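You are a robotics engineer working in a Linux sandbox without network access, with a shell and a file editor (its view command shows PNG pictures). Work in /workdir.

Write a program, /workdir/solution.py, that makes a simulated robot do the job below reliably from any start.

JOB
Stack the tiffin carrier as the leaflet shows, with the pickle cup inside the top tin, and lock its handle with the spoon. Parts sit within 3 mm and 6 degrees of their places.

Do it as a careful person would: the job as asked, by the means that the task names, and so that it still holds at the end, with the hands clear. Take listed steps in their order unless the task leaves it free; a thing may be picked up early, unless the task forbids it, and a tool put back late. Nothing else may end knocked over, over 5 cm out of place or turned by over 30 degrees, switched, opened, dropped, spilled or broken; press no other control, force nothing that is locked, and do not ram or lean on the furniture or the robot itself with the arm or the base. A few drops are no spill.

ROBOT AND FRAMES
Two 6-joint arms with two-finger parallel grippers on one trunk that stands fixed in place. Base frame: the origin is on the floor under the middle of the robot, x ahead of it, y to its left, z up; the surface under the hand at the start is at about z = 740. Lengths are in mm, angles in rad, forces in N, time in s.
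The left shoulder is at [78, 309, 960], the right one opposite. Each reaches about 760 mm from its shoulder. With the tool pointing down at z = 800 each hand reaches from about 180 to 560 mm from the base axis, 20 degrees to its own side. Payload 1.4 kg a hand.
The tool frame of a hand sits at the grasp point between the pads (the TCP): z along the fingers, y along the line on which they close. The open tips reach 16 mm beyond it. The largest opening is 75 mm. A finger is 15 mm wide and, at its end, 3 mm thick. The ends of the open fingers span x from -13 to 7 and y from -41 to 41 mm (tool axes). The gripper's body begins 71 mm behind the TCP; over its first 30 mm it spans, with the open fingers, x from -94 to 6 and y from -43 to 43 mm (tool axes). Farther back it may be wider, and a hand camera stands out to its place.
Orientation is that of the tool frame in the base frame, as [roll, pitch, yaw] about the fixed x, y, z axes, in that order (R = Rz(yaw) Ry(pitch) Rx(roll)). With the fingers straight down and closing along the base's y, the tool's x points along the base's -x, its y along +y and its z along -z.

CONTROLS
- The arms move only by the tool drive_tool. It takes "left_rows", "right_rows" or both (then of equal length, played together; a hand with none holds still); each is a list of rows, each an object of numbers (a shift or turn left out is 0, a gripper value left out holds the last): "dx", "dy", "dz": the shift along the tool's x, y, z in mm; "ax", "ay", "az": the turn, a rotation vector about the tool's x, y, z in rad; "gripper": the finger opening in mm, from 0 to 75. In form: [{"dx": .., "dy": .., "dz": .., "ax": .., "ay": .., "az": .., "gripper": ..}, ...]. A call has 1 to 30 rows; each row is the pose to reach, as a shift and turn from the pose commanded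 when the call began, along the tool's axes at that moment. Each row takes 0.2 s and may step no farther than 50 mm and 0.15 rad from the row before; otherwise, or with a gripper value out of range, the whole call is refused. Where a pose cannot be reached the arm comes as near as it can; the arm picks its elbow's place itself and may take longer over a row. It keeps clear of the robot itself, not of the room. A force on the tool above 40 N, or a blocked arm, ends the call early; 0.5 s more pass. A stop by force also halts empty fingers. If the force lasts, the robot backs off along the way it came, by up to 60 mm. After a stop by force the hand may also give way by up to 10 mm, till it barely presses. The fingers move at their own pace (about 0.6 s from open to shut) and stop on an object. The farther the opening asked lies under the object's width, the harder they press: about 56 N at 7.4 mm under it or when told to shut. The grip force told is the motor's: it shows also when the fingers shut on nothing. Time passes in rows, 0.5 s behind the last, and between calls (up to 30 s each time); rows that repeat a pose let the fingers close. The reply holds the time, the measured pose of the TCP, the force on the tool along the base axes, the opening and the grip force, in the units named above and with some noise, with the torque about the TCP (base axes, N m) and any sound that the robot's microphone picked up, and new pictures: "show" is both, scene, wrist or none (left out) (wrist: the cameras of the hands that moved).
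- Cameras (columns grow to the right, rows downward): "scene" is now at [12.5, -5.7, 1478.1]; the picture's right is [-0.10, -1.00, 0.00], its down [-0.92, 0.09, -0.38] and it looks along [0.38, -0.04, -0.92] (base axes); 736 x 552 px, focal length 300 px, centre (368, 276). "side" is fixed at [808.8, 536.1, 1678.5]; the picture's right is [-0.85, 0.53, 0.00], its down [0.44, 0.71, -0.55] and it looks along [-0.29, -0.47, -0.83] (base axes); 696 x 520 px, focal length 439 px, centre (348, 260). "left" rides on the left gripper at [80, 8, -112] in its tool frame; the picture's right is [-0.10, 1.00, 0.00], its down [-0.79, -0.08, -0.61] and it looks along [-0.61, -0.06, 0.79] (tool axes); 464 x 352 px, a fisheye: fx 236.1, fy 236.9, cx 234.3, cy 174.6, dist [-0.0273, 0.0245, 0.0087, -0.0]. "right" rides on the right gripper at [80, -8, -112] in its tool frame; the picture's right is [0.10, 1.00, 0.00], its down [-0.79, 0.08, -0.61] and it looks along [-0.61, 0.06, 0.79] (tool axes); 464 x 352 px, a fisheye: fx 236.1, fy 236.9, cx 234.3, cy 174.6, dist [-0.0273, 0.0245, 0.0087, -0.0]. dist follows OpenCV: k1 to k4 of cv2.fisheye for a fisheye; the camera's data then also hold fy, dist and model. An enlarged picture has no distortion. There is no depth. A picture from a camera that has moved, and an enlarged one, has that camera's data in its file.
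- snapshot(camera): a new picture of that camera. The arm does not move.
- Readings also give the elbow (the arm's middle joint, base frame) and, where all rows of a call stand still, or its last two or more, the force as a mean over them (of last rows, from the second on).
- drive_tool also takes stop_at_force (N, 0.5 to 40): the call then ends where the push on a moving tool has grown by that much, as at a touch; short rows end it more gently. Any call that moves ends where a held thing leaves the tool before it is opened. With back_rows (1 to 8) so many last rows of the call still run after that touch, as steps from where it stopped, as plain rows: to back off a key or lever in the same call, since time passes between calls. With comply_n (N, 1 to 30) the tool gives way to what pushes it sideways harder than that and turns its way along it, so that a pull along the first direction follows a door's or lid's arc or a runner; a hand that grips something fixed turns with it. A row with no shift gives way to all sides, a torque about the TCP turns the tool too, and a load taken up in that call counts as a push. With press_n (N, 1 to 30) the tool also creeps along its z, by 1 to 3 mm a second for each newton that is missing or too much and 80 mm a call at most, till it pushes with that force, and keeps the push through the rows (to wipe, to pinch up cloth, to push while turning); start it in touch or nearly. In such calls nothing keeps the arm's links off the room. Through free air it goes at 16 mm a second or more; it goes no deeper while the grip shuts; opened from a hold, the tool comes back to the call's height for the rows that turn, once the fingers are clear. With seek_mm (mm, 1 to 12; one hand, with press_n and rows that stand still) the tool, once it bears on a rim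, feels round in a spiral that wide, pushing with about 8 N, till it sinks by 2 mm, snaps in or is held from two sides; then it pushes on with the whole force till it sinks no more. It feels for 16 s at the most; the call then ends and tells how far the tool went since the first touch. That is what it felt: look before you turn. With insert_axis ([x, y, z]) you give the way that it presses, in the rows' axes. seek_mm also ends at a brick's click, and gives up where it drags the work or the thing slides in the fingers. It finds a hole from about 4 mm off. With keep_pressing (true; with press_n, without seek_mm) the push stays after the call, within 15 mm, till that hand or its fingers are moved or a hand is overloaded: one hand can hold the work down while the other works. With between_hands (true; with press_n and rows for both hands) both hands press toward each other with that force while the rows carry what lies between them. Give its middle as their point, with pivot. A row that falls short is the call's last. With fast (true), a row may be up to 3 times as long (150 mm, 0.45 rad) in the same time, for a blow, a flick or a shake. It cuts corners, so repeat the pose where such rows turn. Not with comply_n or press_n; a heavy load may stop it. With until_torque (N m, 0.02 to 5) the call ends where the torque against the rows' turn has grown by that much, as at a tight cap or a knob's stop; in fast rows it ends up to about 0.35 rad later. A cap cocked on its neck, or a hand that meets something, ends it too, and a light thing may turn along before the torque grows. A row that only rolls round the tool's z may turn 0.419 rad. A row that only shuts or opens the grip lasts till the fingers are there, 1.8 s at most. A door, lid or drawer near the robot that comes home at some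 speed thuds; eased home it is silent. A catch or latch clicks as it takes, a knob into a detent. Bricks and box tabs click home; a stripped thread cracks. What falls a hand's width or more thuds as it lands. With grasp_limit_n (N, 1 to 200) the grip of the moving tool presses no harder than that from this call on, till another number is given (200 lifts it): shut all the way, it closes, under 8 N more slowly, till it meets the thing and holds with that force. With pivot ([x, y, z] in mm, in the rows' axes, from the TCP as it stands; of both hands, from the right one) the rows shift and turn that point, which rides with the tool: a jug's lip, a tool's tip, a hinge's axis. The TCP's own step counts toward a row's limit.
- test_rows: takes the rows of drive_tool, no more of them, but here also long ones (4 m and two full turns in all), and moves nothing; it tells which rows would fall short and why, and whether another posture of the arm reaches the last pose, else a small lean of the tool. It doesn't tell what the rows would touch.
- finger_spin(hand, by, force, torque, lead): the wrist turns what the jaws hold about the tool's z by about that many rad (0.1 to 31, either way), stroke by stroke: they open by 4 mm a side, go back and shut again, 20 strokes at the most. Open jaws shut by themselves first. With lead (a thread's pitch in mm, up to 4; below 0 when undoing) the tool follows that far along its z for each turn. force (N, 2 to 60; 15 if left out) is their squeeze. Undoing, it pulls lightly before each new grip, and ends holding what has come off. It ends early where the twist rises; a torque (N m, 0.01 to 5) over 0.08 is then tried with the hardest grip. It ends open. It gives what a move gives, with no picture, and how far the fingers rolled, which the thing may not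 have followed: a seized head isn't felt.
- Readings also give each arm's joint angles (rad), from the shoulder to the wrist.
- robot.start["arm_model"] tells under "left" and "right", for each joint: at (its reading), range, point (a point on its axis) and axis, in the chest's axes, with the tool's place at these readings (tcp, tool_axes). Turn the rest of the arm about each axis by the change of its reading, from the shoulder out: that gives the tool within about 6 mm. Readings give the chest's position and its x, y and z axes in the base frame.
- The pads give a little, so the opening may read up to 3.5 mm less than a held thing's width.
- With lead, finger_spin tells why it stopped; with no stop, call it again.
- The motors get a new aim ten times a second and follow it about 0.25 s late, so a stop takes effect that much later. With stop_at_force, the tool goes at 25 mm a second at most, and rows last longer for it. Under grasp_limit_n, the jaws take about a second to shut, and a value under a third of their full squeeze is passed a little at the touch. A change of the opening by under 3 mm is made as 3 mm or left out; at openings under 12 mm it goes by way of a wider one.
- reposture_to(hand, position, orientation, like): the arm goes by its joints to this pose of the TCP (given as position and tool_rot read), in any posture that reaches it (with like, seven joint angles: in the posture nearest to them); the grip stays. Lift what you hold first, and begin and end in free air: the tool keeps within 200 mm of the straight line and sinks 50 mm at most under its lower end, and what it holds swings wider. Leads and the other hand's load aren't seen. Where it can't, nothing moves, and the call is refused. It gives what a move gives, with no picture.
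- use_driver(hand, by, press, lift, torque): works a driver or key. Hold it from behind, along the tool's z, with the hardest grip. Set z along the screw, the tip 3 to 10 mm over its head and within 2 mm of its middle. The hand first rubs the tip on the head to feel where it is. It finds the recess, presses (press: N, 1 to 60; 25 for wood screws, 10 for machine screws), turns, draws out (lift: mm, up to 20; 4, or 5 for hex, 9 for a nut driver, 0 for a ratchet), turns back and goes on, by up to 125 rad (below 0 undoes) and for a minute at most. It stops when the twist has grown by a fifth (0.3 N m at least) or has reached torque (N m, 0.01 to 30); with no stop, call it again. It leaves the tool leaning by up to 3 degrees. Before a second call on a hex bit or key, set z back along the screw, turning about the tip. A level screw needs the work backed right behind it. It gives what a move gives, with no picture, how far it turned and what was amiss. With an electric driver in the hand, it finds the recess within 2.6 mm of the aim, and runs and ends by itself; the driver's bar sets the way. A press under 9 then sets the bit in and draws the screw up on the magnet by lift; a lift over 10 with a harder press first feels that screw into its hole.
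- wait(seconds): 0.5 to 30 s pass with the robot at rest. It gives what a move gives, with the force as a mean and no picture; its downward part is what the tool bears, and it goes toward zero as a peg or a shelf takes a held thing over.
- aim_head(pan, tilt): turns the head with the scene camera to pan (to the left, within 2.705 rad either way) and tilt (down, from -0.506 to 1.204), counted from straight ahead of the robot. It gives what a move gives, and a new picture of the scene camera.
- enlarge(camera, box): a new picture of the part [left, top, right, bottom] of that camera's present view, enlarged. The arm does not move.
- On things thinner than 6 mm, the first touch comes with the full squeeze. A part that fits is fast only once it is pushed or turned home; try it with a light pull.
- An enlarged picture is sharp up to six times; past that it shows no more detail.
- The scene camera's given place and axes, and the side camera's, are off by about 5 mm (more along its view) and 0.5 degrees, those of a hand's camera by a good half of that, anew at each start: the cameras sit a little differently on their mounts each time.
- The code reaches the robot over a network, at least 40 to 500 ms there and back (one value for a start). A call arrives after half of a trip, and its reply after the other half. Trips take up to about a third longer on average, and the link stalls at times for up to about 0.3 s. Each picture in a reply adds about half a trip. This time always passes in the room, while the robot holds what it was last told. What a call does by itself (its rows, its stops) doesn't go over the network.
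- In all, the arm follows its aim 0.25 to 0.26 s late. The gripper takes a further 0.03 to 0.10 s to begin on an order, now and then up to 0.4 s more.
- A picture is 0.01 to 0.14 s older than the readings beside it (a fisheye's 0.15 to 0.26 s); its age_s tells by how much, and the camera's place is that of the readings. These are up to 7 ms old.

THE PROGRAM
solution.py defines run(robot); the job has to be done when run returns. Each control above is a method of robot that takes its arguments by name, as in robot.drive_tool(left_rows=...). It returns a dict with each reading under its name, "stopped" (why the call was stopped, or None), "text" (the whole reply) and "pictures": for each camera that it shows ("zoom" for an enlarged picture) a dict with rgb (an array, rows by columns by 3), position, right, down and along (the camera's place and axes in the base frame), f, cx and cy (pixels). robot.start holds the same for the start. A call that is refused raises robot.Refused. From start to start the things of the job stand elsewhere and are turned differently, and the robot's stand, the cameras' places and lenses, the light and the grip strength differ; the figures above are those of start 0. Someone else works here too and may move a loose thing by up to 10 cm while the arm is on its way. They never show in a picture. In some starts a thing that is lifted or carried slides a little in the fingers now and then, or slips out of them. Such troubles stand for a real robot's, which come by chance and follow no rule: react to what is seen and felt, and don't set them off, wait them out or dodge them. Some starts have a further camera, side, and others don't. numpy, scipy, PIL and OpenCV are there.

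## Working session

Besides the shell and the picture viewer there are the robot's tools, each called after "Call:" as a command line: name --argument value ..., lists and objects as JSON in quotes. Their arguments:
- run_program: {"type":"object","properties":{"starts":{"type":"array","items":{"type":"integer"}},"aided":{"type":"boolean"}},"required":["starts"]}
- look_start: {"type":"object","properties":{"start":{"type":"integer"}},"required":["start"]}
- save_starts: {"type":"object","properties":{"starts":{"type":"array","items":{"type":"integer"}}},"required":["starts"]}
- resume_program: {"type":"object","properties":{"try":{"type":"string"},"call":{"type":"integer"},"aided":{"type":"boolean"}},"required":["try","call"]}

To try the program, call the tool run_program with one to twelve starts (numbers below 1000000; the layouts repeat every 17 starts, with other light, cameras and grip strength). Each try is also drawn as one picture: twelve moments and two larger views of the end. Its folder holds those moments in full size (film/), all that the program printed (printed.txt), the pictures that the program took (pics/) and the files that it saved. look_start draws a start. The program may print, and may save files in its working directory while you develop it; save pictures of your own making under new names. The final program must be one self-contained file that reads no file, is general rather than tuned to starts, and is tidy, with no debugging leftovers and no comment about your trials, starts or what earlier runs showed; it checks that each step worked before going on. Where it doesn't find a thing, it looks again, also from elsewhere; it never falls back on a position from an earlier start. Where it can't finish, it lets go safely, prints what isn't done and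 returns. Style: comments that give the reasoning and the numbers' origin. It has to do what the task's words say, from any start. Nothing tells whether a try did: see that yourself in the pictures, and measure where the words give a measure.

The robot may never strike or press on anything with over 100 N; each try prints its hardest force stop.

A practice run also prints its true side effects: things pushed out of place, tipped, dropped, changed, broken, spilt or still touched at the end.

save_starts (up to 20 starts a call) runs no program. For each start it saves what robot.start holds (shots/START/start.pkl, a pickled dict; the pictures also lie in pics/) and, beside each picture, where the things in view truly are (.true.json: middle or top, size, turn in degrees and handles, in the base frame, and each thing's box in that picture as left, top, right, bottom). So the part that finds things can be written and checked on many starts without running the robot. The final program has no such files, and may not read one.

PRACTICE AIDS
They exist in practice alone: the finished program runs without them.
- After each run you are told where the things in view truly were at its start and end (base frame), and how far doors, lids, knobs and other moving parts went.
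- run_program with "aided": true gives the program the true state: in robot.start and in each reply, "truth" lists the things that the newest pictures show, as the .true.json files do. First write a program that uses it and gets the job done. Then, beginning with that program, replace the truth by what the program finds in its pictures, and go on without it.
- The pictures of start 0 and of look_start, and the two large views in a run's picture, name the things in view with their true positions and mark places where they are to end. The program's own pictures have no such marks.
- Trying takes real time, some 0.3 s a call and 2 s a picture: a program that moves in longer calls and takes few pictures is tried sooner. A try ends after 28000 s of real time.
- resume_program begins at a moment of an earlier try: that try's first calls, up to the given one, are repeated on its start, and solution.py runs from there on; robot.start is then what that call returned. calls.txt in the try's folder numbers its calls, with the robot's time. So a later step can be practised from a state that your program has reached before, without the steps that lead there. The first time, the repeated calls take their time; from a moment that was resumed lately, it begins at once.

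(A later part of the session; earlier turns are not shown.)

Call:
run_program --starts '[299,316,333,302,291,292,293,294,295,296,297,298]'

```text
start 299: the program ran to its end; ended at 1228 s after 715 calls; force stops 0; side effects: none; picture: runs/064_start299/film.png
truly, at the start (base frame, mm): tiffin frame middle [404.0, 7.0, 829.0], turned -95.0 degrees; tiffin tin middle [520.0, 186.0, 764.0], turned -118.0 degrees; tin lid middle [312.0, 173.0, 750.0], turned -92.0 degrees; tiffin tin middle [586.0, -75.0, 764.0], turned 104.0 degrees; tin lid middle [340.0, -147.0, 750.0], turned -79.0 degrees; tiffin tin middle [366.0, 466.0, 764.0], turned -42.0 degrees; tin lid middle [364.0, -316.0, 750.0], turned 48.0 degrees; pickle cup middle [316.0, 278.0, 752.0], turned -176.0 degrees; carrying handle middle [285.0, 20.0, 763.0], turned -90.0 degrees; locking spoon middle [194.0, -52.0, 761.0], turned -75.0 degrees; spoon rest middle [193.0, -47.0, 752.0], turned -75.0 degrees
truly, at the end (base frame, mm): tiffin frame middle [368.0, 7.0, 829.0], turned -93.0 degrees; tiffin tin middle [368.0, 6.0, 815.0], turned 87.0 degrees; tin lid middle [369.0, 6.0, 785.0], turned -15.0 degrees; tiffin tin middle [367.0, 7.0, 862.0], turned 87.0 degrees; tin lid middle [368.0, 7.0, 832.0], turned -72.0 degrees; tiffin tin middle [369.0, 5.0, 769.0], turned -93.0 degrees; tin lid middle [368.0, 8.0, 878.0], turned 177.0 degrees; pickle cup middle [368.0, 6.0, 854.0], turned 56.0 degrees; carrying handle middle [368.0, 8.0, 911.0], turned 87.0 degrees; locking spoon middle [366.0, -12.0, 896.0], turned -93.0 degrees

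start 316: the program ran to its end; ended at 1000 s after 554 calls; force stops 0; side effects: none; picture: runs/064_start316/film.png
truly, at the start (base frame, mm): tiffin frame middle [404.0, 7.0, 829.0], turned -95.0 degrees; tiffin tin middle [520.0, 186.0, 764.0], turned -118.0 degrees; tin lid middle [312.0, 173.0, 750.0], turned -92.0 degrees; tiffin tin middle [586.0, -75.0, 764.0], turned 104.0 degrees; tin lid middle [340.0, -147.0, 750.0], turned -79.0 degrees; tiffin tin middle [366.0, 466.0, 764.0], turned -42.0 degrees; tin lid middle [364.0, -316.0, 750.0], turned 48.0 degrees; pickle cup middle [316.0, 278.0, 752.0], turned -176.0 degrees; carrying handle middle [285.0, 20.0, 763.0], turned -90.0 degrees; locking spoon middle [194.0, -52.0, 761.0], turned -75.0 degrees; spoon rest middle [193.0, -47.0, 752.0], turned -75.0 degrees
truly, at the end (base frame, mm): tiffin frame middle [372.0, 2.0, 829.0], turned -92.0 degrees; tiffin tin middle [373.0, 1.0, 815.0], turned 88.0 degrees; tin lid middle [374.0, 0.0, 785.0], turned -4.0 degrees; tiffin tin middle [373.0, 2.0, 862.0], turned 88.0 degrees; tin lid middle [374.0, 3.0, 878.0], turned -101.0 degrees; tiffin tin middle [373.0, 1.0, 769.0], turned -92.0 degrees; tin lid middle [373.0, 2.0, 832.0], turned -154.0 degrees; pickle cup middle [373.0, 2.0, 854.0], turned 45.0 degrees; carrying handle middle [373.0, 2.0, 911.0], turned 88.0 degrees; locking spoon middle [371.0, -18.0, 896.0], turned -92.0 degrees
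Trying again: the tin isn't where it was

start 333: the program ran to its end; ended at 1008 s after 552 calls; force stops 0; side effects: none; picture: runs/064_start333/film.png
truly, at the start (base frame, mm): tiffin frame middle [404.0, 7.0, 829.0], turned -95.0 degrees; tiffin tin middle [520.0, 186.0, 764.0], turned -118.0 degrees; tin lid middle [312.0, 173.0, 750.0], turned -92.0 degrees; tiffin tin middle [586.0, -75.0, 764.0], turned 104.0 degrees; tin lid middle [340.0, -147.0, 750.0], turned -79.0 degrees; tiffin tin middle [366.0, 466.0, 764.0], turned -42.0 degrees; tin lid middle [364.0, -316.0, 750.0], turned 48.0 degrees; pickle cup middle [316.0, 278.0, 752.0], turned -176.0 degrees; carrying handle middle [285.0, 20.0, 763.0], turned -90.0 degrees; locking spoon middle [194.0, -52.0, 761.0], turned -75.0 degrees; spoon rest middle [193.0, -47.0, 752.0], turned -75.0 degrees
truly, at the end (base frame, mm): tiffin frame middle [363.0, -4.0, 829.0], turned -91.0 degrees; tiffin tin middle [364.0, -4.0, 815.0], turned 89.0 degrees; tin lid middle [365.0, -4.0, 832.0], turned -84.0 degrees; tiffin tin middle [364.0, -3.0, 862.0], turned 89.0 degrees; tin lid middle [364.0, -4.0, 785.0], turned -41.0 degrees; tiffin tin middle [364.0, -4.0, 769.0], turned -91.0 degrees; tin lid middle [364.0, -3.0, 878.0], turned -179.0 degrees; pickle cup middle [363.0, -3.0, 854.0], turned -164.0 degrees; carrying handle middle [364.0, -3.0, 911.0], turned 89.0 degrees; locking spoon middle [362.0, -23.0, 896.0], turned -91.0 degrees
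Trying again: the frame isn't where it was

start 302: the program ran to its end; ended at 1218 s after 649 calls; force stops 0; side effects: none; picture: runs/064_start302/film.png
truly, at the start (base frame, mm): tiffin frame middle [461.0, 11.0, 829.0], turned -72.0 degrees; tiffin tin middle [453.0, 188.0, 764.0], turned -91.0 degrees; tin lid middle [261.0, 190.0, 750.0], turned -110.0 degrees; tiffin tin middle [451.0, -160.0, 764.0], turned -169.0 degrees; tin lid middle [271.0, -287.0, 750.0], turned -78.0 degrees; tiffin tin middle [281.0, 419.0, 764.0], turned -106.0 degrees; tin lid middle [514.0, -344.0, 750.0], turned -65.0 degrees; pickle cup middle [411.0, 324.0, 752.0], turned -102.0 degrees; carrying handle middle [312.0, -90.0, 763.0], turned 107.0 degrees; locking spoon middle [188.0, 3.0, 761.0], turned -93.0 degrees; spoon rest middle [189.0, 8.0, 752.0], turned -93.0 degrees; leaflet middle [674.0, 296.0, 873.0], turned -97.0 degrees
truly, at the end (base frame, mm): tiffin frame middle [362.0, 68.0, 829.0], turned -79.0 degrees; tiffin tin middle [363.0, 67.0, 862.0], turned -79.0 degrees; tin lid middle [363.0, 67.0, 785.0], turned -10.0 degrees; tiffin tin middle [363.0, 68.0, 815.0], turned 101.0 degrees; tin lid middle [364.0, 68.0, 878.0], turned 53.0 degrees; tiffin tin middle [363.0, 67.0, 769.0], turned 101.0 degrees; tin lid middle [363.0, 67.0, 832.0], turned -93.0 degrees; pickle cup middle [363.0, 69.0, 854.0], turned 138.0 degrees; carrying handle middle [362.0, 69.0, 911.0], turned 102.0 degrees; locking spoon middle [365.0, 48.0, 896.0], turned -79.0 degrees

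start 291: the program ran to its end; ended at 1003 s after 548 calls; force stops 0; side effects: none; picture: runs/064_start291/film.png
truly, at the start (base frame, mm): tiffin frame middle [471.0, 187.0, 829.0], turned 94.0 degrees; tiffin tin middle [488.0, 340.0, 764.0], turned -166.0 degrees; tin lid middle [285.0, 404.0, 750.0], turned -176.0 degrees; tiffin tin middle [490.0, -44.0, 764.0], turned 91.0 degrees; tin lid middle [317.0, -123.0, 750.0], turned 77.0 degrees; tiffin tin middle [351.0, 601.0, 764.0], turned -117.0 degrees; tin lid middle [477.0, -307.0, 750.0], turned -64.0 degrees; pickle cup middle [479.0, 509.0, 752.0], turned -89.0 degrees; carrying handle middle [334.0, 115.0, 763.0], turned -89.0 degrees; locking spoon middle [262.0, 136.0, 761.0], turned -90.0 degrees; spoon rest middle [262.0, 141.0, 752.0], turned -90.0 degrees
truly, at the end (base frame, mm): tiffin frame middle [380.0, 6.0, 829.0], turned 88.0 degrees; tiffin tin middle [381.0, 5.0, 815.0], turned 88.0 degrees; tin lid middle [382.0, 4.0, 785.0], turned 72.0 degrees; tiffin tin middle [381.0, 5.0, 862.0], turned -92.0 degrees; tin lid middle [381.0, 6.0, 878.0], turned 55.0 degrees; tiffin tin middle [381.0, 5.0, 769.0], turned 88.0 degrees; tin lid middle [381.0, 5.0, 832.0], turned 24.0 degrees; pickle cup middle [380.0, 7.0, 854.0], turned 167.0 degrees; carrying handle middle [381.0, 6.0, 911.0], turned -92.0 degrees; locking spoon middle [378.0, -12.0, 896.0], turned -93.0 degrees; spoon rest middle [261.0, 141.0, 752.0], turned -89.0 degrees

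start 292: the program ran to its end; ended at 971 s after 564 calls; force stops 0; side effects: none; picture: runs/064_start292/film.png
truly, at the start (base frame, mm): tiffin frame middle [517.0, 80.0, 829.0], turned 7.0 degrees; tiffin tin middle [523.0, 293.0, 764.0], turned -115.0 degrees; tin lid middle [345.0, 227.0, 750.0], turned 165.0 degrees; tiffin tin middle [655.0, -92.0, 764.0], turned 170.0 degrees; tin lid middle [423.0, -92.0, 750.0], turned 45.0 degrees; tiffin tin middle [466.0, 494.0, 764.0], turned 69.0 degrees; tin lid middle [422.0, -283.0, 750.0], turned 75.0 degrees; pickle cup middle [293.0, 452.0, 752.0], turned -162.0 degrees; carrying handle middle [335.0, 70.0, 763.0], turned -90.0 degrees; locking spoon middle [244.0, 38.0, 761.0], turned -95.0 degrees; spoon rest middle [245.0, 43.0, 752.0], turned -95.0 degrees
truly, at the end (base frame, mm): tiffin frame middle [359.0, 33.0, 829.0], turned 93.0 degrees; tiffin tin middle [360.0, 33.0, 815.0], turned 93.0 degrees; tin lid middle [361.0, 32.0, 785.0], turned -103.0 degrees; tiffin tin middle [360.0, 32.0, 862.0], turned -87.0 degrees; tin lid middle [360.0, 33.0, 832.0], turned 28.0 degrees; tiffin tin middle [360.0, 32.0, 769.0], turned -87.0 degrees; tin lid middle [361.0, 32.0, 878.0], turned 68.0 degrees; pickle cup middle [359.0, 33.0, 854.0], turned 167.0 degrees; carrying handle middle [360.0, 34.0, 911.0], turned -87.0 degrees; locking spoon middle [359.0, 13.0, 896.0], turned -88.0 degrees

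start 293: the program ran to its end; ended at 938 s after 544 calls; force stops 0; side effects: none; picture: runs/064_start293/film.png
truly, at the start (base frame, mm): tiffin frame middle [403.0, -30.0, 829.0], turned -91.0 degrees; tiffin tin middle [526.0, 140.0, 764.0], turned -22.0 degrees; tin lid middle [299.0, 211.0, 750.0], turned 63.0 degrees; tiffin tin middle [464.0, -195.0, 764.0], turned 39.0 degrees; tin lid middle [240.0, -286.0, 750.0], turned -7.0 degrees; tiffin tin middle [422.0, 417.0, 764.0], turned -93.0 degrees; tin lid middle [437.0, -481.0, 750.0], turned 137.0 degrees; pickle cup middle [516.0, 279.0, 752.0], turned -77.0 degrees; carrying handle middle [274.0, -59.0, 763.0], turned -86.0 degrees; locking spoon middle [198.0, -99.0, 761.0], turned -88.0 degrees; spoon rest middle [198.0, -94.0, 752.0], turned -88.0 degrees
truly, at the end (base frame, mm): tiffin frame middle [341.0, 5.0, 829.0], turned -87.0 degrees; tiffin tin middle [341.0, 4.0, 815.0], turned -88.0 degrees; tin lid middle [342.0, 3.0, 785.0], turned 176.0 degrees; tiffin tin middle [342.0, 5.0, 862.0], turned 92.0 degrees; tin lid middle [342.0, 4.0, 878.0], turned 137.0 degrees; tiffin tin middle [342.0, 3.0, 769.0], turned 92.0 degrees; tin lid middle [341.0, 4.0, 832.0], turned -111.0 degrees; pickle cup middle [342.0, 4.0, 854.0], turned -145.0 degrees; carrying handle middle [342.0, 6.0, 911.0], turned -87.0 degrees; locking spoon middle [341.0, -16.0, 896.0], turned -88.0 degrees

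start 294: the program ran to its end; ended at 1228 s after 651 calls; force stops 0; side effects: none; picture: runs/064_start294/film.png
truly, at the start (base frame, mm): tiffin frame middle [522.0, 108.0, 829.0], turned -101.0 degrees; tiffin tin middle [587.0, 333.0, 764.0], turned 153.0 degrees; tin lid middle [420.0, 285.0, 750.0], turned -90.0 degrees; tiffin tin middle [684.0, -93.0, 764.0], turned 90.0 degrees; tin lid middle [485.0, -57.0, 750.0], turned -151.0 degrees; tiffin tin middle [566.0, 505.0, 764.0], turned -86.0 degrees; tin lid middle [401.0, -255.0, 750.0], turned 44.0 degrees; pickle cup middle [317.0, 375.0, 752.0], turned 167.0 degrees; carrying handle middle [392.0, 121.0, 763.0], turned 81.0 degrees; locking spoon middle [292.0, 59.0, 761.0], turned -93.0 degrees; spoon rest middle [293.0, 64.0, 752.0], turned -93.0 degrees
truly, at the end (base frame, mm): tiffin frame middle [408.0, -1.0, 829.0], turned -93.0 degrees; tiffin tin middle [407.0, -2.0, 815.0], turned 87.0 degrees; tin lid middle [408.0, -2.0, 785.0], turned -44.0 degrees; tiffin tin middle [407.0, -2.0, 862.0], turned 87.0 degrees; tin lid middle [407.0, -2.0, 878.0], turned -165.0 degrees; tiffin tin middle [408.0, -1.0, 769.0], turned 88.0 degrees; tin lid middle [407.0, -2.0, 832.0], turned -18.0 degrees; pickle cup middle [407.0, -1.0, 854.0], turned 4.0 degrees; carrying handle middle [408.0, 0.0, 911.0], turned -93.0 degrees; locking spoon middle [406.0, -21.0, 896.0], turned -93.0 degrees

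start 295: the program ran to its end; ended at 1285 s after 735 calls; force stops 0; side effects: none; picture: runs/064_start295/film.png
truly, at the start (base frame, mm): tiffin frame middle [423.0, -32.0, 829.0], turned 78.0 degrees; tiffin tin middle [474.0, 192.0, 764.0], turned -100.0 degrees; tin lid middle [333.0, 181.0, 750.0], turned -94.0 degrees; tiffin tin middle [544.0, -266.0, 764.0], turned 83.0 degrees; tin lid middle [401.0, -226.0, 750.0], turned -80.0 degrees; tiffin tin middle [432.0, 379.0, 764.0], turned -48.0 degrees; tin lid middle [348.0, -405.0, 750.0], turned -61.0 degrees; pickle cup middle [570.0, -124.0, 752.0], turned 121.0 degrees; carrying handle middle [295.0, -47.0, 763.0], turned -98.0 degrees; locking spoon middle [196.0, 1.0, 761.0], turned -105.0 degrees; spoon rest middle [198.0, 6.0, 752.0], turned -105.0 degrees
truly, at the end (base frame, mm): tiffin frame middle [371.0, -33.0, 829.0], turned 84.0 degrees; tiffin tin middle [372.0, -34.0, 862.0], turned -96.0 degrees; tin lid middle [373.0, -33.0, 878.0], turned -110.0 degrees; tiffin tin middle [372.0, -33.0, 769.0], turned -96.0 degrees; tin lid middle [373.0, -33.0, 785.0], turned -87.0 degrees; tiffin tin middle [372.0, -33.0, 815.0], turned -96.0 degrees; tin lid middle [372.0, -34.0, 832.0], turned 113.0 degrees; pickle cup middle [372.0, -32.0, 854.0], turned 167.0 degrees; carrying handle middle [372.0, -32.0, 911.0], turned -96.0 degrees; locking spoon middle [368.0, -52.0, 896.0], turned -96.0 degrees
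Trying again: the handle isn't where it was

start 296: the program ran to its end; ended at 1272 s after 682 calls; force stops 0; side effects: none; picture: runs/064_start296/film.png
truly, at the start (base frame, mm): tiffin frame middle [567.0, 101.0, 829.0], turned -84.0 degrees; tiffin tin middle [529.0, 279.0, 764.0], turned -52.0 degrees; tin lid middle [334.0, 223.0, 750.0], turned -98.0 degrees; tiffin tin middle [556.0, -68.0, 764.0], turned 23.0 degrees; tin lid middle [313.0, -231.0, 750.0], turned -114.0 degrees; tiffin tin middle [514.0, 496.0, 764.0], turned 77.0 degrees; tin lid middle [554.0, -297.0, 750.0], turned 24.0 degrees; pickle cup middle [311.0, 400.0, 752.0], turned 30.0 degrees; carrying handle middle [413.0, 97.0, 763.0], turned -178.0 degrees; locking spoon middle [293.0, 0.0, 761.0], turned -80.0 degrees; spoon rest middle [293.0, 5.0, 752.0], turned -80.0 degrees
truly, at the end (base frame, mm): tiffin frame middle [409.0, -1.0, 829.0], turned -93.0 degrees; tiffin tin middle [410.0, -2.0, 862.0], turned -93.0 degrees; tin lid middle [411.0, -2.0, 878.0], turned 159.0 degrees; tiffin tin middle [410.0, -1.0, 769.0], turned 87.0 degrees; tin lid middle [410.0, 0.0, 785.0], turned 163.0 degrees; tiffin tin middle [409.0, -1.0, 815.0], turned 87.0 degrees; tin lid middle [410.0, -1.0, 832.0], turned 31.0 degrees; pickle cup middle [410.0, -1.0, 854.0], turned 5.0 degrees; carrying handle middle [409.0, 1.0, 911.0], turned 87.0 degrees; locking spoon middle [407.0, -19.0, 896.0], turned -94.0 degrees

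start 297: the program ran to its end; ended at 1153 s after 717 calls; force stops 0; side effects: none; picture: runs/064_start297/film.png
truly, at the start (base frame, mm): tiffin frame middle [434.0, 162.0, 829.0], turned 177.0 degrees; tiffin tin middle [532.0, 370.0, 764.0], turned -74.0 degrees; tin lid middle [354.0, 348.0, 750.0], turned 49.0 degrees; tiffin tin middle [540.0, -25.0, 764.0], turned 90.0 degrees; tin lid middle [305.0, 3.0, 750.0], turned -83.0 degrees; tiffin tin middle [513.0, 593.0, 764.0], turned 115.0 degrees; tin lid middle [466.0, -208.0, 750.0], turned 125.0 degrees; pickle cup middle [342.0, 533.0, 752.0], turned -148.0 degrees; carrying handle middle [285.0, 165.0, 763.0], turned -116.0 degrees; locking spoon middle [181.0, 210.0, 761.0], turned -90.0 degrees; spoon rest middle [181.0, 215.0, 752.0], turned -90.0 degrees
truly, at the end (base frame, mm): tiffin frame middle [355.0, 0.0, 829.0], turned -94.0 degrees; tiffin tin middle [356.0, 1.0, 769.0], turned -94.0 degrees; tin lid middle [356.0, -1.0, 878.0], turned 44.0 degrees; tiffin tin middle [356.0, 0.0, 862.0], turned 86.0 degrees; tin lid middle [355.0, 0.0, 832.0], turned 33.0 degrees; tiffin tin middle [356.0, 0.0, 815.0], turned -94.0 degrees; tin lid middle [356.0, 0.0, 785.0], turned 101.0 degrees; pickle cup middle [355.0, 1.0, 854.0], turned 49.0 degrees; carrying handle middle [355.0, 1.0, 911.0], turned -95.0 degrees; locking spoon middle [352.0, -19.0, 896.0], turned -95.0 degrees; spoon rest middle [181.0, 215.0, 752.0], turned -90.0 degrees
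Trying again: the tin isn't where it was

start 298: the program ran to its end; ended at 921 s after 548 calls; force stops 0; side effects: none; picture: runs/064_start298/film.png
truly, at the start (base frame, mm): tiffin frame middle [399.0, 119.0, 829.0], turned -96.0 degrees; tiffin tin middle [462.0, 293.0, 764.0], turned -53.0 degrees; tin lid middle [234.0, 314.0, 750.0], turned 11.0 degrees; tiffin tin middle [645.0, 57.0, 764.0], turned -18.0 degrees; tin lid middle [341.0, -62.0, 750.0], turned -128.0 degrees; tiffin tin middle [416.0, 520.0, 764.0], turned -148.0 degrees; tin lid middle [633.0, -159.0, 750.0], turned 180.0 degrees; pickle cup middle [253.0, 439.0, 752.0], turned 28.0 degrees; carrying handle middle [281.0, 127.0, 763.0], turned -90.0 degrees; locking spoon middle [209.0, 99.0, 761.0], turned -94.0 degrees; spoon rest middle [210.0, 104.0, 752.0], turned -94.0 degrees
truly, at the end (base frame, mm): tiffin frame middle [341.0, -31.0, 829.0], turned -99.0 degrees; tiffin tin middle [342.0, -31.0, 815.0], turned -98.0 degrees; tin lid middle [342.0, -32.0, 832.0], turned -97.0 degrees; tiffin tin middle [342.0, -30.0, 862.0], turned -99.0 degrees; tin lid middle [343.0, -31.0, 785.0], turned -146.0 degrees; tiffin tin middle [342.0, -31.0, 769.0], turned 81.0 degrees; tin lid middle [342.0, -30.0, 878.0], turned -89.0 degrees; pickle cup middle [342.0, -29.0, 854.0], turned -21.0 degrees; carrying handle middle [341.0, -29.0, 911.0], turned -99.0 degrees; locking spoon middle [337.0, -49.0, 896.0], turned -99.0 degrees; spoon rest middle [209.0, 104.0, 752.0], turned -93.0 degrees
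```

```bash
cd /workdir; md5sum solution.py bak/final_064.py; ls runs | tail -13 | tr '\n' ' '; echo; for d in runs/064_*; do echo "$d: $(cat $d/printed.txt)"; done
```

```text
d32d96a63655986d4fb24f34e642eae2  solution.py
d32d96a63655986d4fb24f34e642eae2  bak/final_064.py
063_start282 064_start291 064_start292 064_start293 064_start294 064_start295 064_start296 064_start297 064_start298 064_start299 064_start302 064_start316 064_start333 
runs/064_start291: 
runs/064_start292: 
runs/064_start293: 
runs/064_start294: 
runs/064_start295: Trying again: the handle isn't where it was
runs/064_start296: 
runs/064_start297: Trying again: the tin isn't where it was
runs/064_start298: 
runs/064_start299: 
runs/064_start302: 
runs/064_start316: Trying again: the tin isn't where it was
runs/064_start333: Trying again: the frame isn't where it was
```

View /workdir/runs/064_start299/film.png

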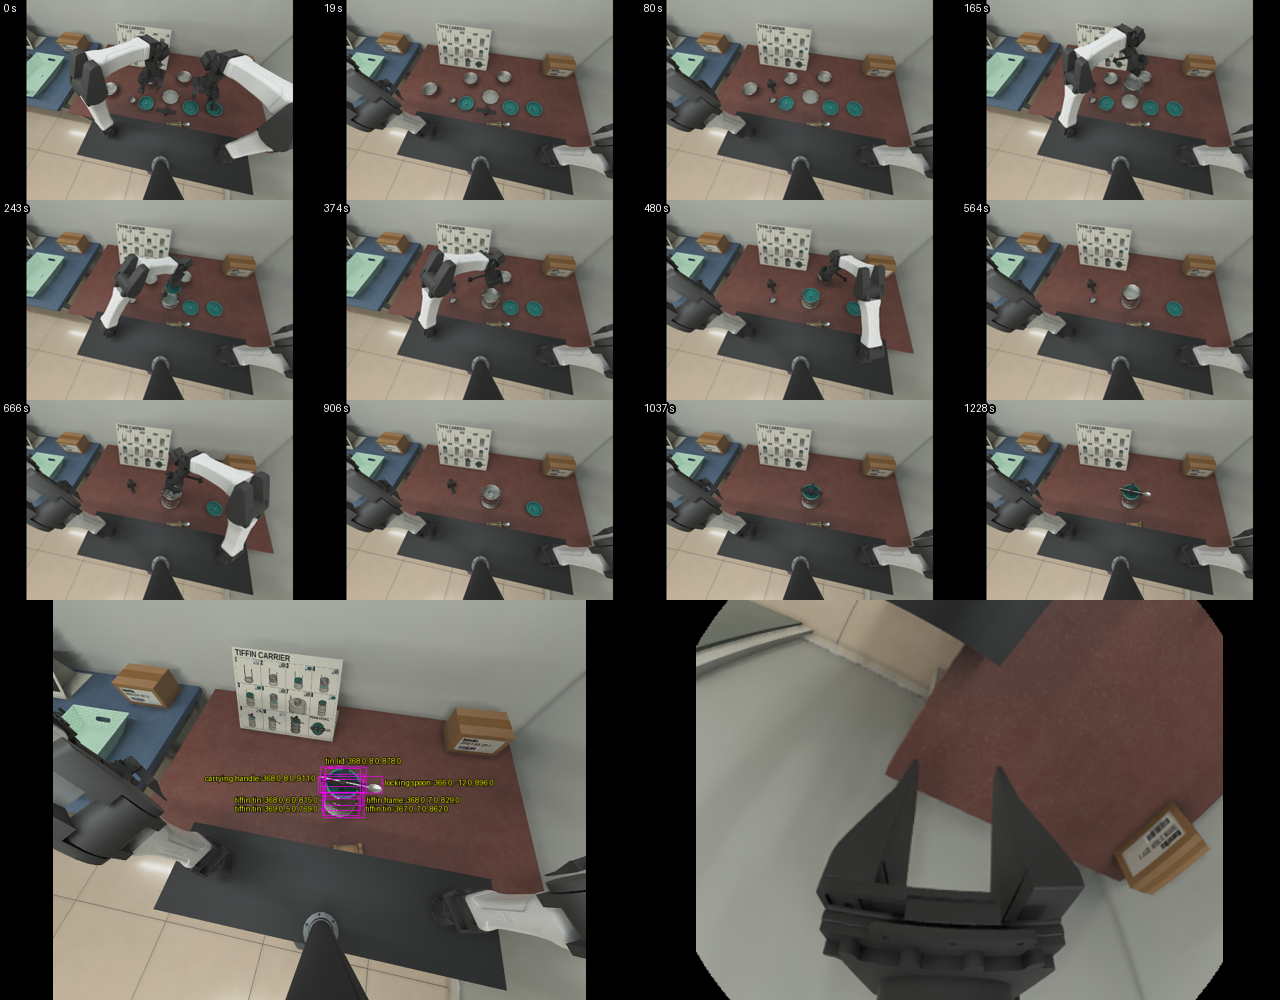

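Call:
run_program --starts '[300,301,303,304,305,306,307,308,309,310,319,350]'

```text
start 300: the program ran to its end; ended at 1030 s after 578 calls; force stops 0; side effects: none; picture: runs/065_start300/film.png
truly, at the start (base frame, mm): tiffin frame middle [523.0, 144.0, 829.0], turned -121.0 degrees; tiffin tin middle [447.0, 353.0, 764.0], turned -94.0 degrees; tin lid middle [301.0, 364.0, 750.0], turned -106.0 degrees; tiffin tin middle [549.0, -73.0, 764.0], turned 84.0 degrees; tin lid middle [377.0, -53.0, 750.0], turned -103.0 degrees; tiffin tin middle [535.0, 531.0, 764.0], turned 146.0 degrees; tin lid middle [395.0, -218.0, 750.0], turned 8.0 degrees; pickle cup middle [344.0, 506.0, 752.0], turned -25.0 degrees; carrying handle middle [353.0, 175.0, 763.0], turned -80.0 degrees; locking spoon middle [257.0, 147.0, 761.0], turned -96.0 degrees; spoon rest middle [258.0, 153.0, 752.0], turned -96.0 degrees
truly, at the end (base frame, mm): tiffin frame middle [358.0, -7.0, 829.0], turned -93.0 degrees; tiffin tin middle [359.0, -8.0, 769.0], turned 87.0 degrees; tin lid middle [360.0, -8.0, 832.0], turned -139.0 degrees; tiffin tin middle [359.0, -8.0, 815.0], turned 87.0 degrees; tin lid middle [359.0, -7.0, 878.0], turned -36.0 degrees; tiffin tin middle [359.0, -7.0, 862.0], turned 87.0 degrees; tin lid middle [360.0, -8.0, 785.0], turned -64.0 degrees; pickle cup middle [359.0, -7.0, 854.0], turned -79.0 degrees; carrying handle middle [359.0, -7.0, 911.0], turned -93.0 degrees; locking spoon middle [356.0, -27.0, 896.0], turned -93.0 degrees; spoon rest middle [258.0, 153.0, 752.0], turned -96.0 degrees
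Trying again: the frame isn't where it was

start 301: the program ran to its end; ended at 1203 s after 565 calls; force stops 0; side effects: none; picture: runs/065_start301/film.png
truly, at the start (base frame, mm): tiffin frame middle [429.0, 139.0, 829.0], turned -138.0 degrees; tiffin tin middle [440.0, 395.0, 764.0], turned -100.0 degrees; tin lid middle [276.0, 513.0, 750.0], turned -131.0 degrees; tiffin tin middle [621.0, 35.0, 764.0], turned -163.0 degrees; tin lid middle [283.0, -150.0, 750.0], turned -150.0 degrees; tiffin tin middle [457.0, 602.0, 764.0], turned -140.0 degrees; tin lid middle [529.0, -197.0, 750.0], turned -171.0 degrees; pickle cup middle [263.0, 370.0, 752.0], turned -13.0 degrees; carrying handle middle [281.0, 167.0, 763.0], turned -87.0 degrees; locking spoon middle [202.0, 190.0, 761.0], turned -98.0 degrees; spoon rest middle [203.0, 195.0, 752.0], turned -98.0 degrees
truly, at the end (base frame, mm): tiffin frame middle [364.0, 3.0, 829.0], turned -95.0 degrees; tiffin tin middle [365.0, 2.0, 769.0], turned 85.0 degrees; tin lid middle [366.0, 2.0, 832.0], turned 104.0 degrees; tiffin tin middle [365.0, 2.0, 862.0], turned 85.0 degrees; tin lid middle [366.0, 3.0, 785.0], turned -105.0 degrees; tiffin tin middle [365.0, 2.0, 815.0], turned 85.0 degrees; tin lid middle [366.0, 2.0, 878.0], turned -136.0 degrees; pickle cup middle [365.0, 3.0, 854.0], turned 175.0 degrees; carrying handle middle [364.0, 4.0, 911.0], turned -95.0 degrees; locking spoon middle [361.0, -17.0, 896.0], turned -95.0 degrees; spoon rest middle [203.0, 195.0, 752.0], turned -98.0 degrees
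Trying again: the lid isn't where it was

start 303: the program ran to its end; ended at 1187 s after 601 calls; force stops 0; side effects: none; picture: runs/065_start303/film.png
truly, at the start (base frame, mm): tiffin frame middle [543.0, 94.0, 829.0], turned -9.0 degrees; tiffin tin middle [579.0, 292.0, 764.0], turned -77.0 degrees; tin lid middle [420.0, 235.0, 750.0], turned -90.0 degrees; tiffin tin middle [572.0, -114.0, 764.0], turned 43.0 degrees; tin lid middle [405.0, -119.0, 750.0], turned -78.0 degrees; tiffin tin middle [378.0, 464.0, 764.0], turned 109.0 degrees; tin lid middle [546.0, -310.0, 750.0], turned 137.0 degrees; pickle cup middle [400.0, 339.0, 752.0], turned 129.0 degrees; carrying handle middle [407.0, 64.0, 763.0], turned -95.0 degrees; locking spoon middle [294.0, 103.0, 761.0], turned -90.0 degrees; spoon rest middle [294.0, 109.0, 752.0], turned -90.0 degrees
truly, at the end (base frame, mm): tiffin frame middle [405.0, 0.0, 829.0], turned -92.0 degrees; tiffin tin middle [406.0, 0.0, 862.0], turned -92.0 degrees; tin lid middle [406.0, -1.0, 785.0], turned -142.0 degrees; tiffin tin middle [405.0, -1.0, 769.0], turned 88.0 degrees; tin lid middle [407.0, 0.0, 832.0], turned -141.0 degrees; tiffin tin middle [406.0, 0.0, 815.0], turned -92.0 degrees; tin lid middle [407.0, 0.0, 878.0], turned -176.0 degrees; pickle cup middle [406.0, 0.0, 854.0], turned 106.0 degrees; carrying handle middle [406.0, 1.0, 911.0], turned 88.0 degrees; locking spoon middle [404.0, -19.0, 896.0], turned -93.0 degrees

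start 304: the program ran to its end; ended at 1274 s after 666 calls; force stops 0; side effects: none; picture: runs/065_start304/film.png
truly, at the start (base frame, mm): tiffin frame middle [504.0, 44.0, 829.0], turned 86.0 degrees; tiffin tin middle [472.0, 220.0, 764.0], turned 95.0 degrees; tin lid middle [227.0, 248.0, 750.0], turned -89.0 degrees; tiffin tin middle [561.0, -105.0, 764.0], turned 2.0 degrees; tin lid middle [313.0, -162.0, 750.0], turned 0.0 degrees; tiffin tin middle [420.0, 388.0, 764.0], turned -32.0 degrees; tin lid middle [542.0, -285.0, 750.0], turned 19.0 degrees; pickle cup middle [292.0, 356.0, 752.0], turned -19.0 degrees; carrying handle middle [349.0, 114.0, 763.0], turned -94.0 degrees; locking spoon middle [203.0, 42.0, 761.0], turned -113.0 degrees; spoon rest middle [205.0, 47.0, 752.0], turned -113.0 degrees
truly, at the end (base frame, mm): tiffin frame middle [389.0, -21.0, 829.0], turned 84.0 degrees; tiffin tin middle [390.0, -22.0, 815.0], turned 84.0 degrees; tin lid middle [389.0, -21.0, 878.0], turned -135.0 degrees; tiffin tin middle [389.0, -20.0, 769.0], turned 84.0 degrees; tin lid middle [389.0, -20.0, 785.0], turned -97.0 degrees; tiffin tin middle [389.0, -20.0, 862.0], turned -96.0 degrees; tin lid middle [390.0, -22.0, 832.0], turned 102.0 degrees; pickle cup middle [389.0, -20.0, 854.0], turned 175.0 degrees; carrying handle middle [389.0, -20.0, 911.0], turned -97.0 degrees; locking spoon middle [385.0, -40.0, 896.0], turned -97.0 degrees

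start 305: the program ran to its end; ended at 953 s after 572 calls; force stops 0; side effects: none; picture: runs/065_start305/film.png
truly, at the start (base frame, mm): tiffin frame middle [489.0, -29.0, 829.0], turned 58.0 degrees; tiffin tin middle [486.0, 189.0, 764.0], turned -116.0 degrees; tin lid middle [316.0, 144.0, 750.0], turned -75.0 degrees; tiffin tin middle [618.0, -203.0, 764.0], turned 162.0 degrees; tin lid middle [309.0, -177.0, 750.0], turned -88.0 degrees; tiffin tin middle [496.0, 388.0, 764.0], turned 99.0 degrees; tin lid middle [432.0, -349.0, 750.0], turned -159.0 degrees; pickle cup middle [333.0, 308.0, 752.0], turned 14.0 degrees; carrying handle middle [314.0, -22.0, 763.0], turned -104.0 degrees; locking spoon middle [215.0, -43.0, 761.0], turned -92.0 degrees; spoon rest middle [215.0, -38.0, 752.0], turned -92.0 degrees
truly, at the end (base frame, mm): tiffin frame middle [370.0, -2.0, 829.0], turned 88.0 degrees; tiffin tin middle [371.0, -2.0, 862.0], turned 89.0 degrees; tin lid middle [371.0, -2.0, 785.0], turned -136.0 degrees; tiffin tin middle [371.0, -2.0, 769.0], turned -91.0 degrees; tin lid middle [372.0, -1.0, 879.0], turned -129.0 degrees; tiffin tin middle [370.0, -3.0, 815.0], turned -92.0 degrees; tin lid middle [370.0, -3.0, 832.0], turned -21.0 degrees; pickle cup middle [371.0, -2.0, 854.0], turned 13.0 degrees; carrying handle middle [371.0, -1.0, 912.0], turned 89.0 degrees; locking spoon middle [370.0, -21.0, 896.0], turned -93.0 degrees
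Trying again: the spoon doesn't line up with its place

start 306: the program ran to its end; ended at 1298 s after 731 calls; force stops 0; side effects: none; picture: runs/065_start306/film.png
truly, at the start (base frame, mm): tiffin frame middle [605.0, 5.0, 829.0], turned -32.0 degrees; tiffin tin middle [590.0, 187.0, 764.0], turned -99.0 degrees; tin lid middle [439.0, 205.0, 750.0], turned -80.0 degrees; tiffin tin middle [725.0, -180.0, 764.0], turned -38.0 degrees; tin lid middle [436.0, -238.0, 750.0], turned -95.0 degrees; tiffin tin middle [599.0, 427.0, 764.0], turned 172.0 degrees; tin lid middle [520.0, -423.0, 750.0], turned 80.0 degrees; pickle cup middle [429.0, 440.0, 752.0], turned -163.0 degrees; carrying handle middle [434.0, -26.0, 763.0], turned -111.0 degrees; locking spoon middle [313.0, 73.0, 761.0], turned -101.0 degrees; spoon rest middle [315.0, 78.0, 752.0], turned -101.0 degrees
truly, at the end (base frame, mm): tiffin frame middle [421.0, -2.0, 829.0], turned -89.0 degrees; tiffin tin middle [421.0, -2.0, 815.0], turned 91.0 degrees; tin lid middle [422.0, -3.0, 785.0], turned -110.0 degrees; tiffin tin middle [420.0, -3.0, 862.0], turned 91.0 degrees; tin lid middle [419.0, -3.0, 878.0], turned -104.0 degrees; tiffin tin middle [422.0, -2.0, 769.0], turned 91.0 degrees; tin lid middle [421.0, -3.0, 832.0], turned 113.0 degrees; pickle cup middle [420.0, -2.0, 854.0], turned 127.0 degrees; carrying handle middle [422.0, -1.0, 911.0], turned 91.0 degrees; locking spoon middle [420.0, -21.0, 896.0], turned -89.0 degrees

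start 307: the program ran to its end; ended at 1051 s after 599 calls; force stops 0; side effects: none; picture: runs/065_start307/film.png
truly, at the start (base frame, mm): tiffin frame middle [471.0, 62.0, 829.0], turned 19.0 degrees; tiffin tin middle [494.0, 285.0, 764.0], turned -44.0 degrees; tin lid middle [318.0, 217.0, 750.0], turned -90.0 degrees; tiffin tin middle [563.0, -114.0, 764.0], turned -89.0 degrees; tin lid middle [279.0, -187.0, 750.0], turned -120.0 degrees; tiffin tin middle [476.0, 460.0, 764.0], turned -176.0 degrees; tin lid middle [561.0, -388.0, 750.0], turned -158.0 degrees; pickle cup middle [251.0, 406.0, 752.0], turned 146.0 degrees; carrying handle middle [336.0, 70.0, 763.0], turned -99.0 degrees; locking spoon middle [207.0, 123.0, 761.0], turned -98.0 degrees; spoon rest middle [208.0, 129.0, 752.0], turned -98.0 degrees
truly, at the end (base frame, mm): tiffin frame middle [386.0, 6.0, 829.0], turned 92.0 degrees; tiffin tin middle [387.0, 5.0, 815.0], turned -88.0 degrees; tin lid middle [388.0, 5.0, 785.0], turned -9.0 degrees; tiffin tin middle [387.0, 6.0, 862.0], turned -88.0 degrees; tin lid middle [388.0, 6.0, 878.0], turned -99.0 degrees; tiffin tin middle [388.0, 5.0, 769.0], turned 92.0 degrees; tin lid middle [388.0, 5.0, 832.0], turned -136.0 degrees; pickle cup middle [387.0, 6.0, 854.0], turned 126.0 degrees; carrying handle middle [387.0, 7.0, 911.0], turned -88.0 degrees; locking spoon middle [386.0, -13.0, 896.0], turned -88.0 degrees; spoon rest middle [208.0, 129.0, 752.0], turned -98.0 degrees

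start 308: the program ran to its end; ended at 1215 s after 649 calls; force stops 0; side effects: none; picture: runs/065_start308/film.png
truly, at the start (base frame, mm): tiffin frame middle [471.0, 187.0, 829.0], turned 94.0 degrees; tiffin tin middle [488.0, 340.0, 764.0], turned -166.0 degrees; tin lid middle [285.0, 404.0, 750.0], turned -176.0 degrees; tiffin tin middle [490.0, -44.0, 764.0], turned 91.0 degrees; tin lid middle [317.0, -123.0, 750.0], turned 77.0 degrees; tiffin tin middle [351.0, 601.0, 764.0], turned -117.0 degrees; tin lid middle [477.0, -307.0, 750.0], turned -64.0 degrees; pickle cup middle [479.0, 509.0, 752.0], turned -89.0 degrees; carrying handle middle [334.0, 115.0, 763.0], turned -89.0 degrees; locking spoon middle [262.0, 136.0, 761.0], turned -90.0 degrees; spoon rest middle [262.0, 141.0, 752.0], turned -90.0 degrees
truly, at the end (base frame, mm): tiffin frame middle [369.0, 11.0, 829.0], turned 89.0 degrees; tiffin tin middle [371.0, 11.0, 815.0], turned 89.0 degrees; tin lid middle [370.0, 10.0, 785.0], turned 93.0 degrees; tiffin tin middle [371.0, 11.0, 862.0], turned 89.0 degrees; tin lid middle [371.0, 11.0, 832.0], turned 37.0 degrees; tiffin tin middle [370.0, 10.0, 769.0], turned 89.0 degrees; tin lid middle [371.0, 11.0, 878.0], turned -54.0 degrees; pickle cup middle [370.0, 11.0, 854.0], turned 169.0 degrees; carrying handle middle [370.0, 12.0, 911.0], turned -91.0 degrees; locking spoon middle [368.0, -8.0, 896.0], turned -91.0 degrees; spoon rest middle [262.0, 141.0, 752.0], turned -90.0 degrees
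Trying again: the spoon doesn't line up with its place

start 309: the program ran to its end; ended at 1240 s after 641 calls; force stops 0; side effects: none; picture: runs/065_start309/film.png
truly, at the start (base frame, mm): tiffin frame middle [517.0, 80.0, 829.0], turned 7.0 degrees; tiffin tin middle [523.0, 293.0, 764.0], turned -115.0 degrees; tin lid middle [345.0, 227.0, 750.0], turned 165.0 degrees; tiffin tin middle [655.0, -92.0, 764.0], turned 170.0 degrees; tin lid middle [423.0, -92.0, 750.0], turned 45.0 degrees; tiffin tin middle [466.0, 494.0, 764.0], turned 69.0 degrees; tin lid middle [422.0, -283.0, 750.0], turned 75.0 degrees; pickle cup middle [293.0, 452.0, 752.0], turned -162.0 degrees; carrying handle middle [335.0, 70.0, 763.0], turned -90.0 degrees; locking spoon middle [244.0, 38.0, 761.0], turned -95.0 degrees; spoon rest middle [245.0, 43.0, 752.0], turned -95.0 degrees
truly, at the end (base frame, mm): tiffin frame middle [358.0, -4.0, 829.0], turned 89.0 degrees; tiffin tin middle [357.0, -4.0, 815.0], turned 88.0 degrees; tin lid middle [357.0, -6.0, 879.0], turned -174.0 degrees; tiffin tin middle [357.0, -5.0, 862.0], turned -91.0 degrees; tin lid middle [357.0, -4.0, 832.0], turned -79.0 degrees; tiffin tin middle [358.0, -4.0, 769.0], turned -92.0 degrees; tin lid middle [358.0, -4.0, 785.0], turned 83.0 degrees; pickle cup middle [356.0, -3.0, 854.0], turned 30.0 degrees; carrying handle middle [359.0, -3.0, 912.0], turned -91.0 degrees; locking spoon middle [357.0, -25.0, 896.0], turned -92.0 degrees

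start 310: the program ran to its end; ended at 1177 s after 694 calls; force stops 0; side effects: none; picture: runs/065_start310/film.png
truly, at the start (base frame, mm): tiffin frame middle [403.0, -30.0, 829.0], turned -91.0 degrees; tiffin tin middle [526.0, 140.0, 764.0], turned -22.0 degrees; tin lid middle [299.0, 211.0, 750.0], turned 63.0 degrees; tiffin tin middle [464.0, -195.0, 764.0], turned 39.0 degrees; tin lid middle [240.0, -286.0, 750.0], turned -7.0 degrees; tiffin tin middle [422.0, 417.0, 764.0], turned -93.0 degrees; tin lid middle [437.0, -481.0, 750.0], turned 137.0 degrees; pickle cup middle [516.0, 279.0, 752.0], turned -77.0 degrees; carrying handle middle [274.0, -59.0, 763.0], turned -86.0 degrees; locking spoon middle [198.0, -99.0, 761.0], turned -88.0 degrees; spoon rest middle [198.0, -94.0, 752.0], turned -88.0 degrees
truly, at the end (base frame, mm): tiffin frame middle [353.0, 2.0, 829.0], turned -90.0 degrees; tiffin tin middle [353.0, 3.0, 815.0], turned -90.0 degrees; tin lid middle [353.0, 2.0, 832.0], turned 61.0 degrees; tiffin tin middle [354.0, 3.0, 862.0], turned 90.0 degrees; tin lid middle [354.0, 3.0, 878.0], turned -37.0 degrees; tiffin tin middle [354.0, 2.0, 769.0], turned 90.0 degrees; tin lid middle [355.0, 2.0, 785.0], turned 178.0 degrees; pickle cup middle [354.0, 3.0, 854.0], turned -147.0 degrees; carrying handle middle [354.0, 4.0, 911.0], turned 91.0 degrees; locking spoon middle [352.0, -16.0, 896.0], turned -90.0 degrees; spoon rest middle [198.0, -94.0, 752.0], turned -88.0 degrees

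start 319: the program ran to its end; ended at 1302 s after 710 calls; force stops 0; side effects: none; picture: runs/065_start319/film.png
truly, at the start (base frame, mm): tiffin frame middle [461.0, 11.0, 829.0], turned -72.0 degrees; tiffin tin middle [453.0, 188.0, 764.0], turned -91.0 degrees; tin lid middle [261.0, 190.0, 750.0], turned -110.0 degrees; tiffin tin middle [451.0, -160.0, 764.0], turned -169.0 degrees; tin lid middle [271.0, -287.0, 750.0], turned -78.0 degrees; tiffin tin middle [281.0, 419.0, 764.0], turned -106.0 degrees; tin lid middle [514.0, -344.0, 750.0], turned -65.0 degrees; pickle cup middle [411.0, 324.0, 752.0], turned -102.0 degrees; carrying handle middle [312.0, -90.0, 763.0], turned 107.0 degrees; locking spoon middle [188.0, 3.0, 761.0], turned -93.0 degrees; spoon rest middle [189.0, 8.0, 752.0], turned -93.0 degrees; leaflet middle [674.0, 296.0, 873.0], turned -97.0 degrees
truly, at the end (base frame, mm): tiffin frame middle [362.0, -16.0, 829.0], turned -94.0 degrees; tiffin tin middle [364.0, -17.0, 862.0], turned -94.0 degrees; tin lid middle [364.0, -17.0, 878.0], turned -75.0 degrees; tiffin tin middle [364.0, -16.0, 769.0], turned -94.0 degrees; tin lid middle [364.0, -17.0, 832.0], turned 78.0 degrees; tiffin tin middle [363.0, -17.0, 815.0], turned 86.0 degrees; tin lid middle [364.0, -16.0, 785.0], turned -59.0 degrees; pickle cup middle [364.0, -17.0, 854.0], turned -126.0 degrees; carrying handle middle [363.0, -15.0, 911.0], turned -94.0 degrees; locking spoon middle [360.0, -36.0, 896.0], turned -95.0 degrees
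Trying again: the tin isn't where it was

start 350: the program ran to its end; ended at 1054 s after 565 calls; force stops 0; side effects: none; picture: runs/065_start350/film.png
truly, at the start (base frame, mm): tiffin frame middle [404.0, 7.0, 829.0], turned -95.0 degrees; tiffin tin middle [520.0, 186.0, 764.0], turned -118.0 degrees; tin lid middle [312.0, 173.0, 750.0], turned -92.0 degrees; tiffin tin middle [586.0, -75.0, 764.0], turned 104.0 degrees; tin lid middle [340.0, -147.0, 750.0], turned -79.0 degrees; tiffin tin middle [366.0, 466.0, 764.0], turned -42.0 degrees; tin lid middle [364.0, -316.0, 750.0], turned 48.0 degrees; pickle cup middle [316.0, 278.0, 752.0], turned -176.0 degrees; carrying handle middle [285.0, 20.0, 763.0], turned -90.0 degrees; locking spoon middle [194.0, -52.0, 761.0], turned -75.0 degrees; spoon rest middle [193.0, -47.0, 752.0], turned -75.0 degrees
truly, at the end (base frame, mm): tiffin frame middle [363.0, -1.0, 829.0], turned -92.0 degrees; tiffin tin middle [364.0, -2.0, 815.0], turned 88.0 degrees; tin lid middle [364.0, -2.0, 785.0], turned -4.0 degrees; tiffin tin middle [364.0, 0.0, 862.0], turned 88.0 degrees; tin lid middle [365.0, 1.0, 878.0], turned -119.0 degrees; tiffin tin middle [363.0, -2.0, 769.0], turned -92.0 degrees; tin lid middle [364.0, -1.0, 832.0], turned -153.0 degrees; pickle cup middle [364.0, -1.0, 854.0], turned -164.0 degrees; carrying handle middle [364.0, 0.0, 911.0], turned 88.0 degrees; locking spoon middle [362.0, -20.0, 896.0], turned -92.0 degrees
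Trying again: the lid isn't where it was
```

```bash
cd /workdir; md5sum solution.py bak/final_064.py; for d in runs/064_* runs/065_*; do cmp -s $d/solution.py solution.py || echo "differs $d"; done; cat runs/064_*/printed.txt runs/065_*/printed.txt | grep -o "Trying again: [a-z' ]*\|Not done.*\|The handle is locked.*" | sort | uniq -c
```

```text
d32d96a63655986d4fb24f34e642eae2  solution.py
d32d96a63655986d4fb24f34e642eae2  bak/final_064.py
      2 Trying again: the frame isn't where it was
      1 Trying again: the handle isn't where it was
      2 Trying again: the lid isn't where it was
      2 Trying again: the spoon doesn't line up with its place
      3 Trying again: the tin isn't where it was
```

View /workdir/runs/065_start305/film.png

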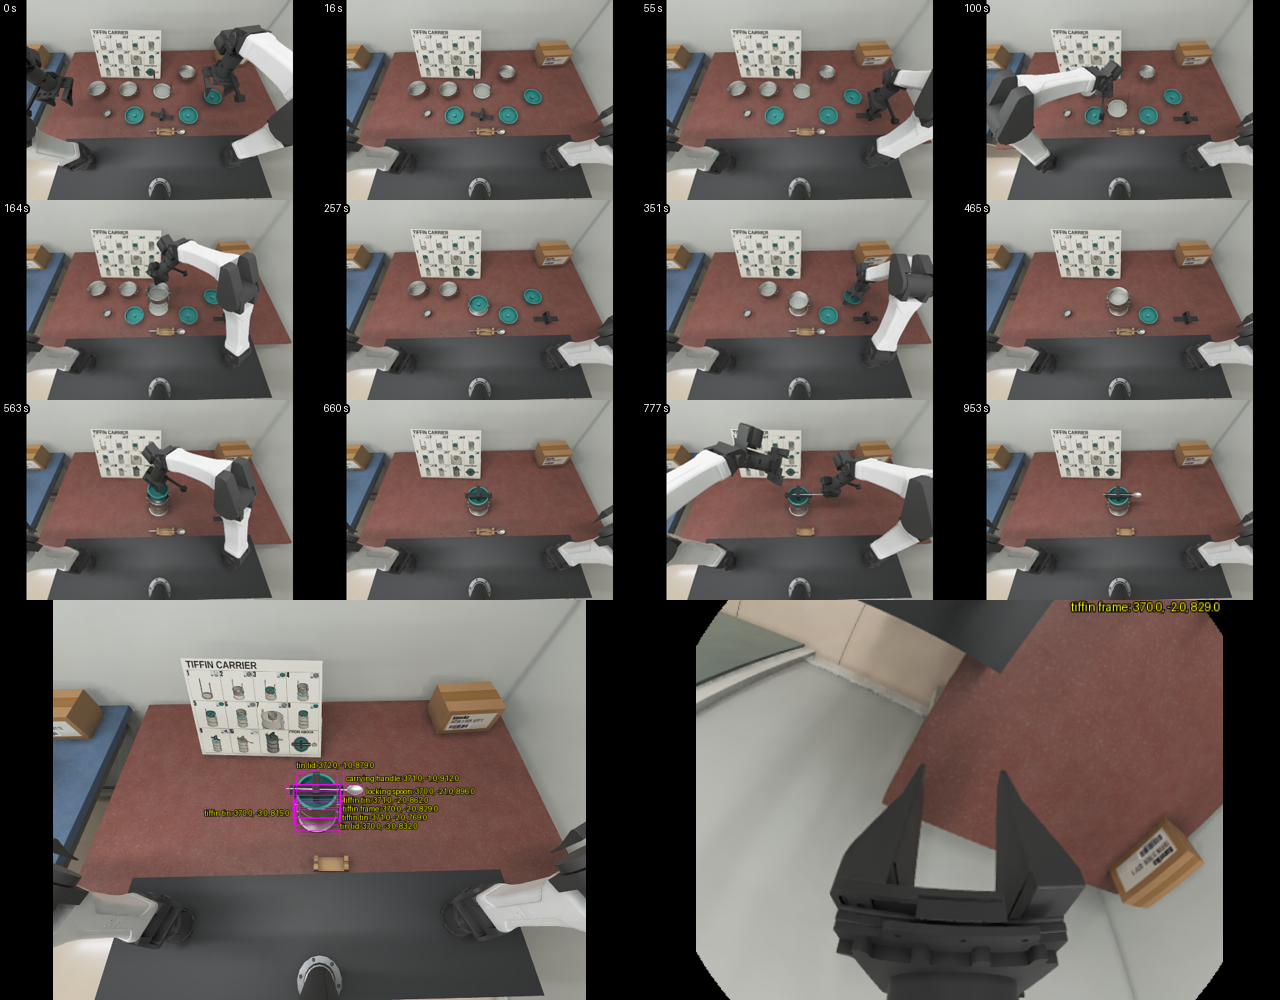

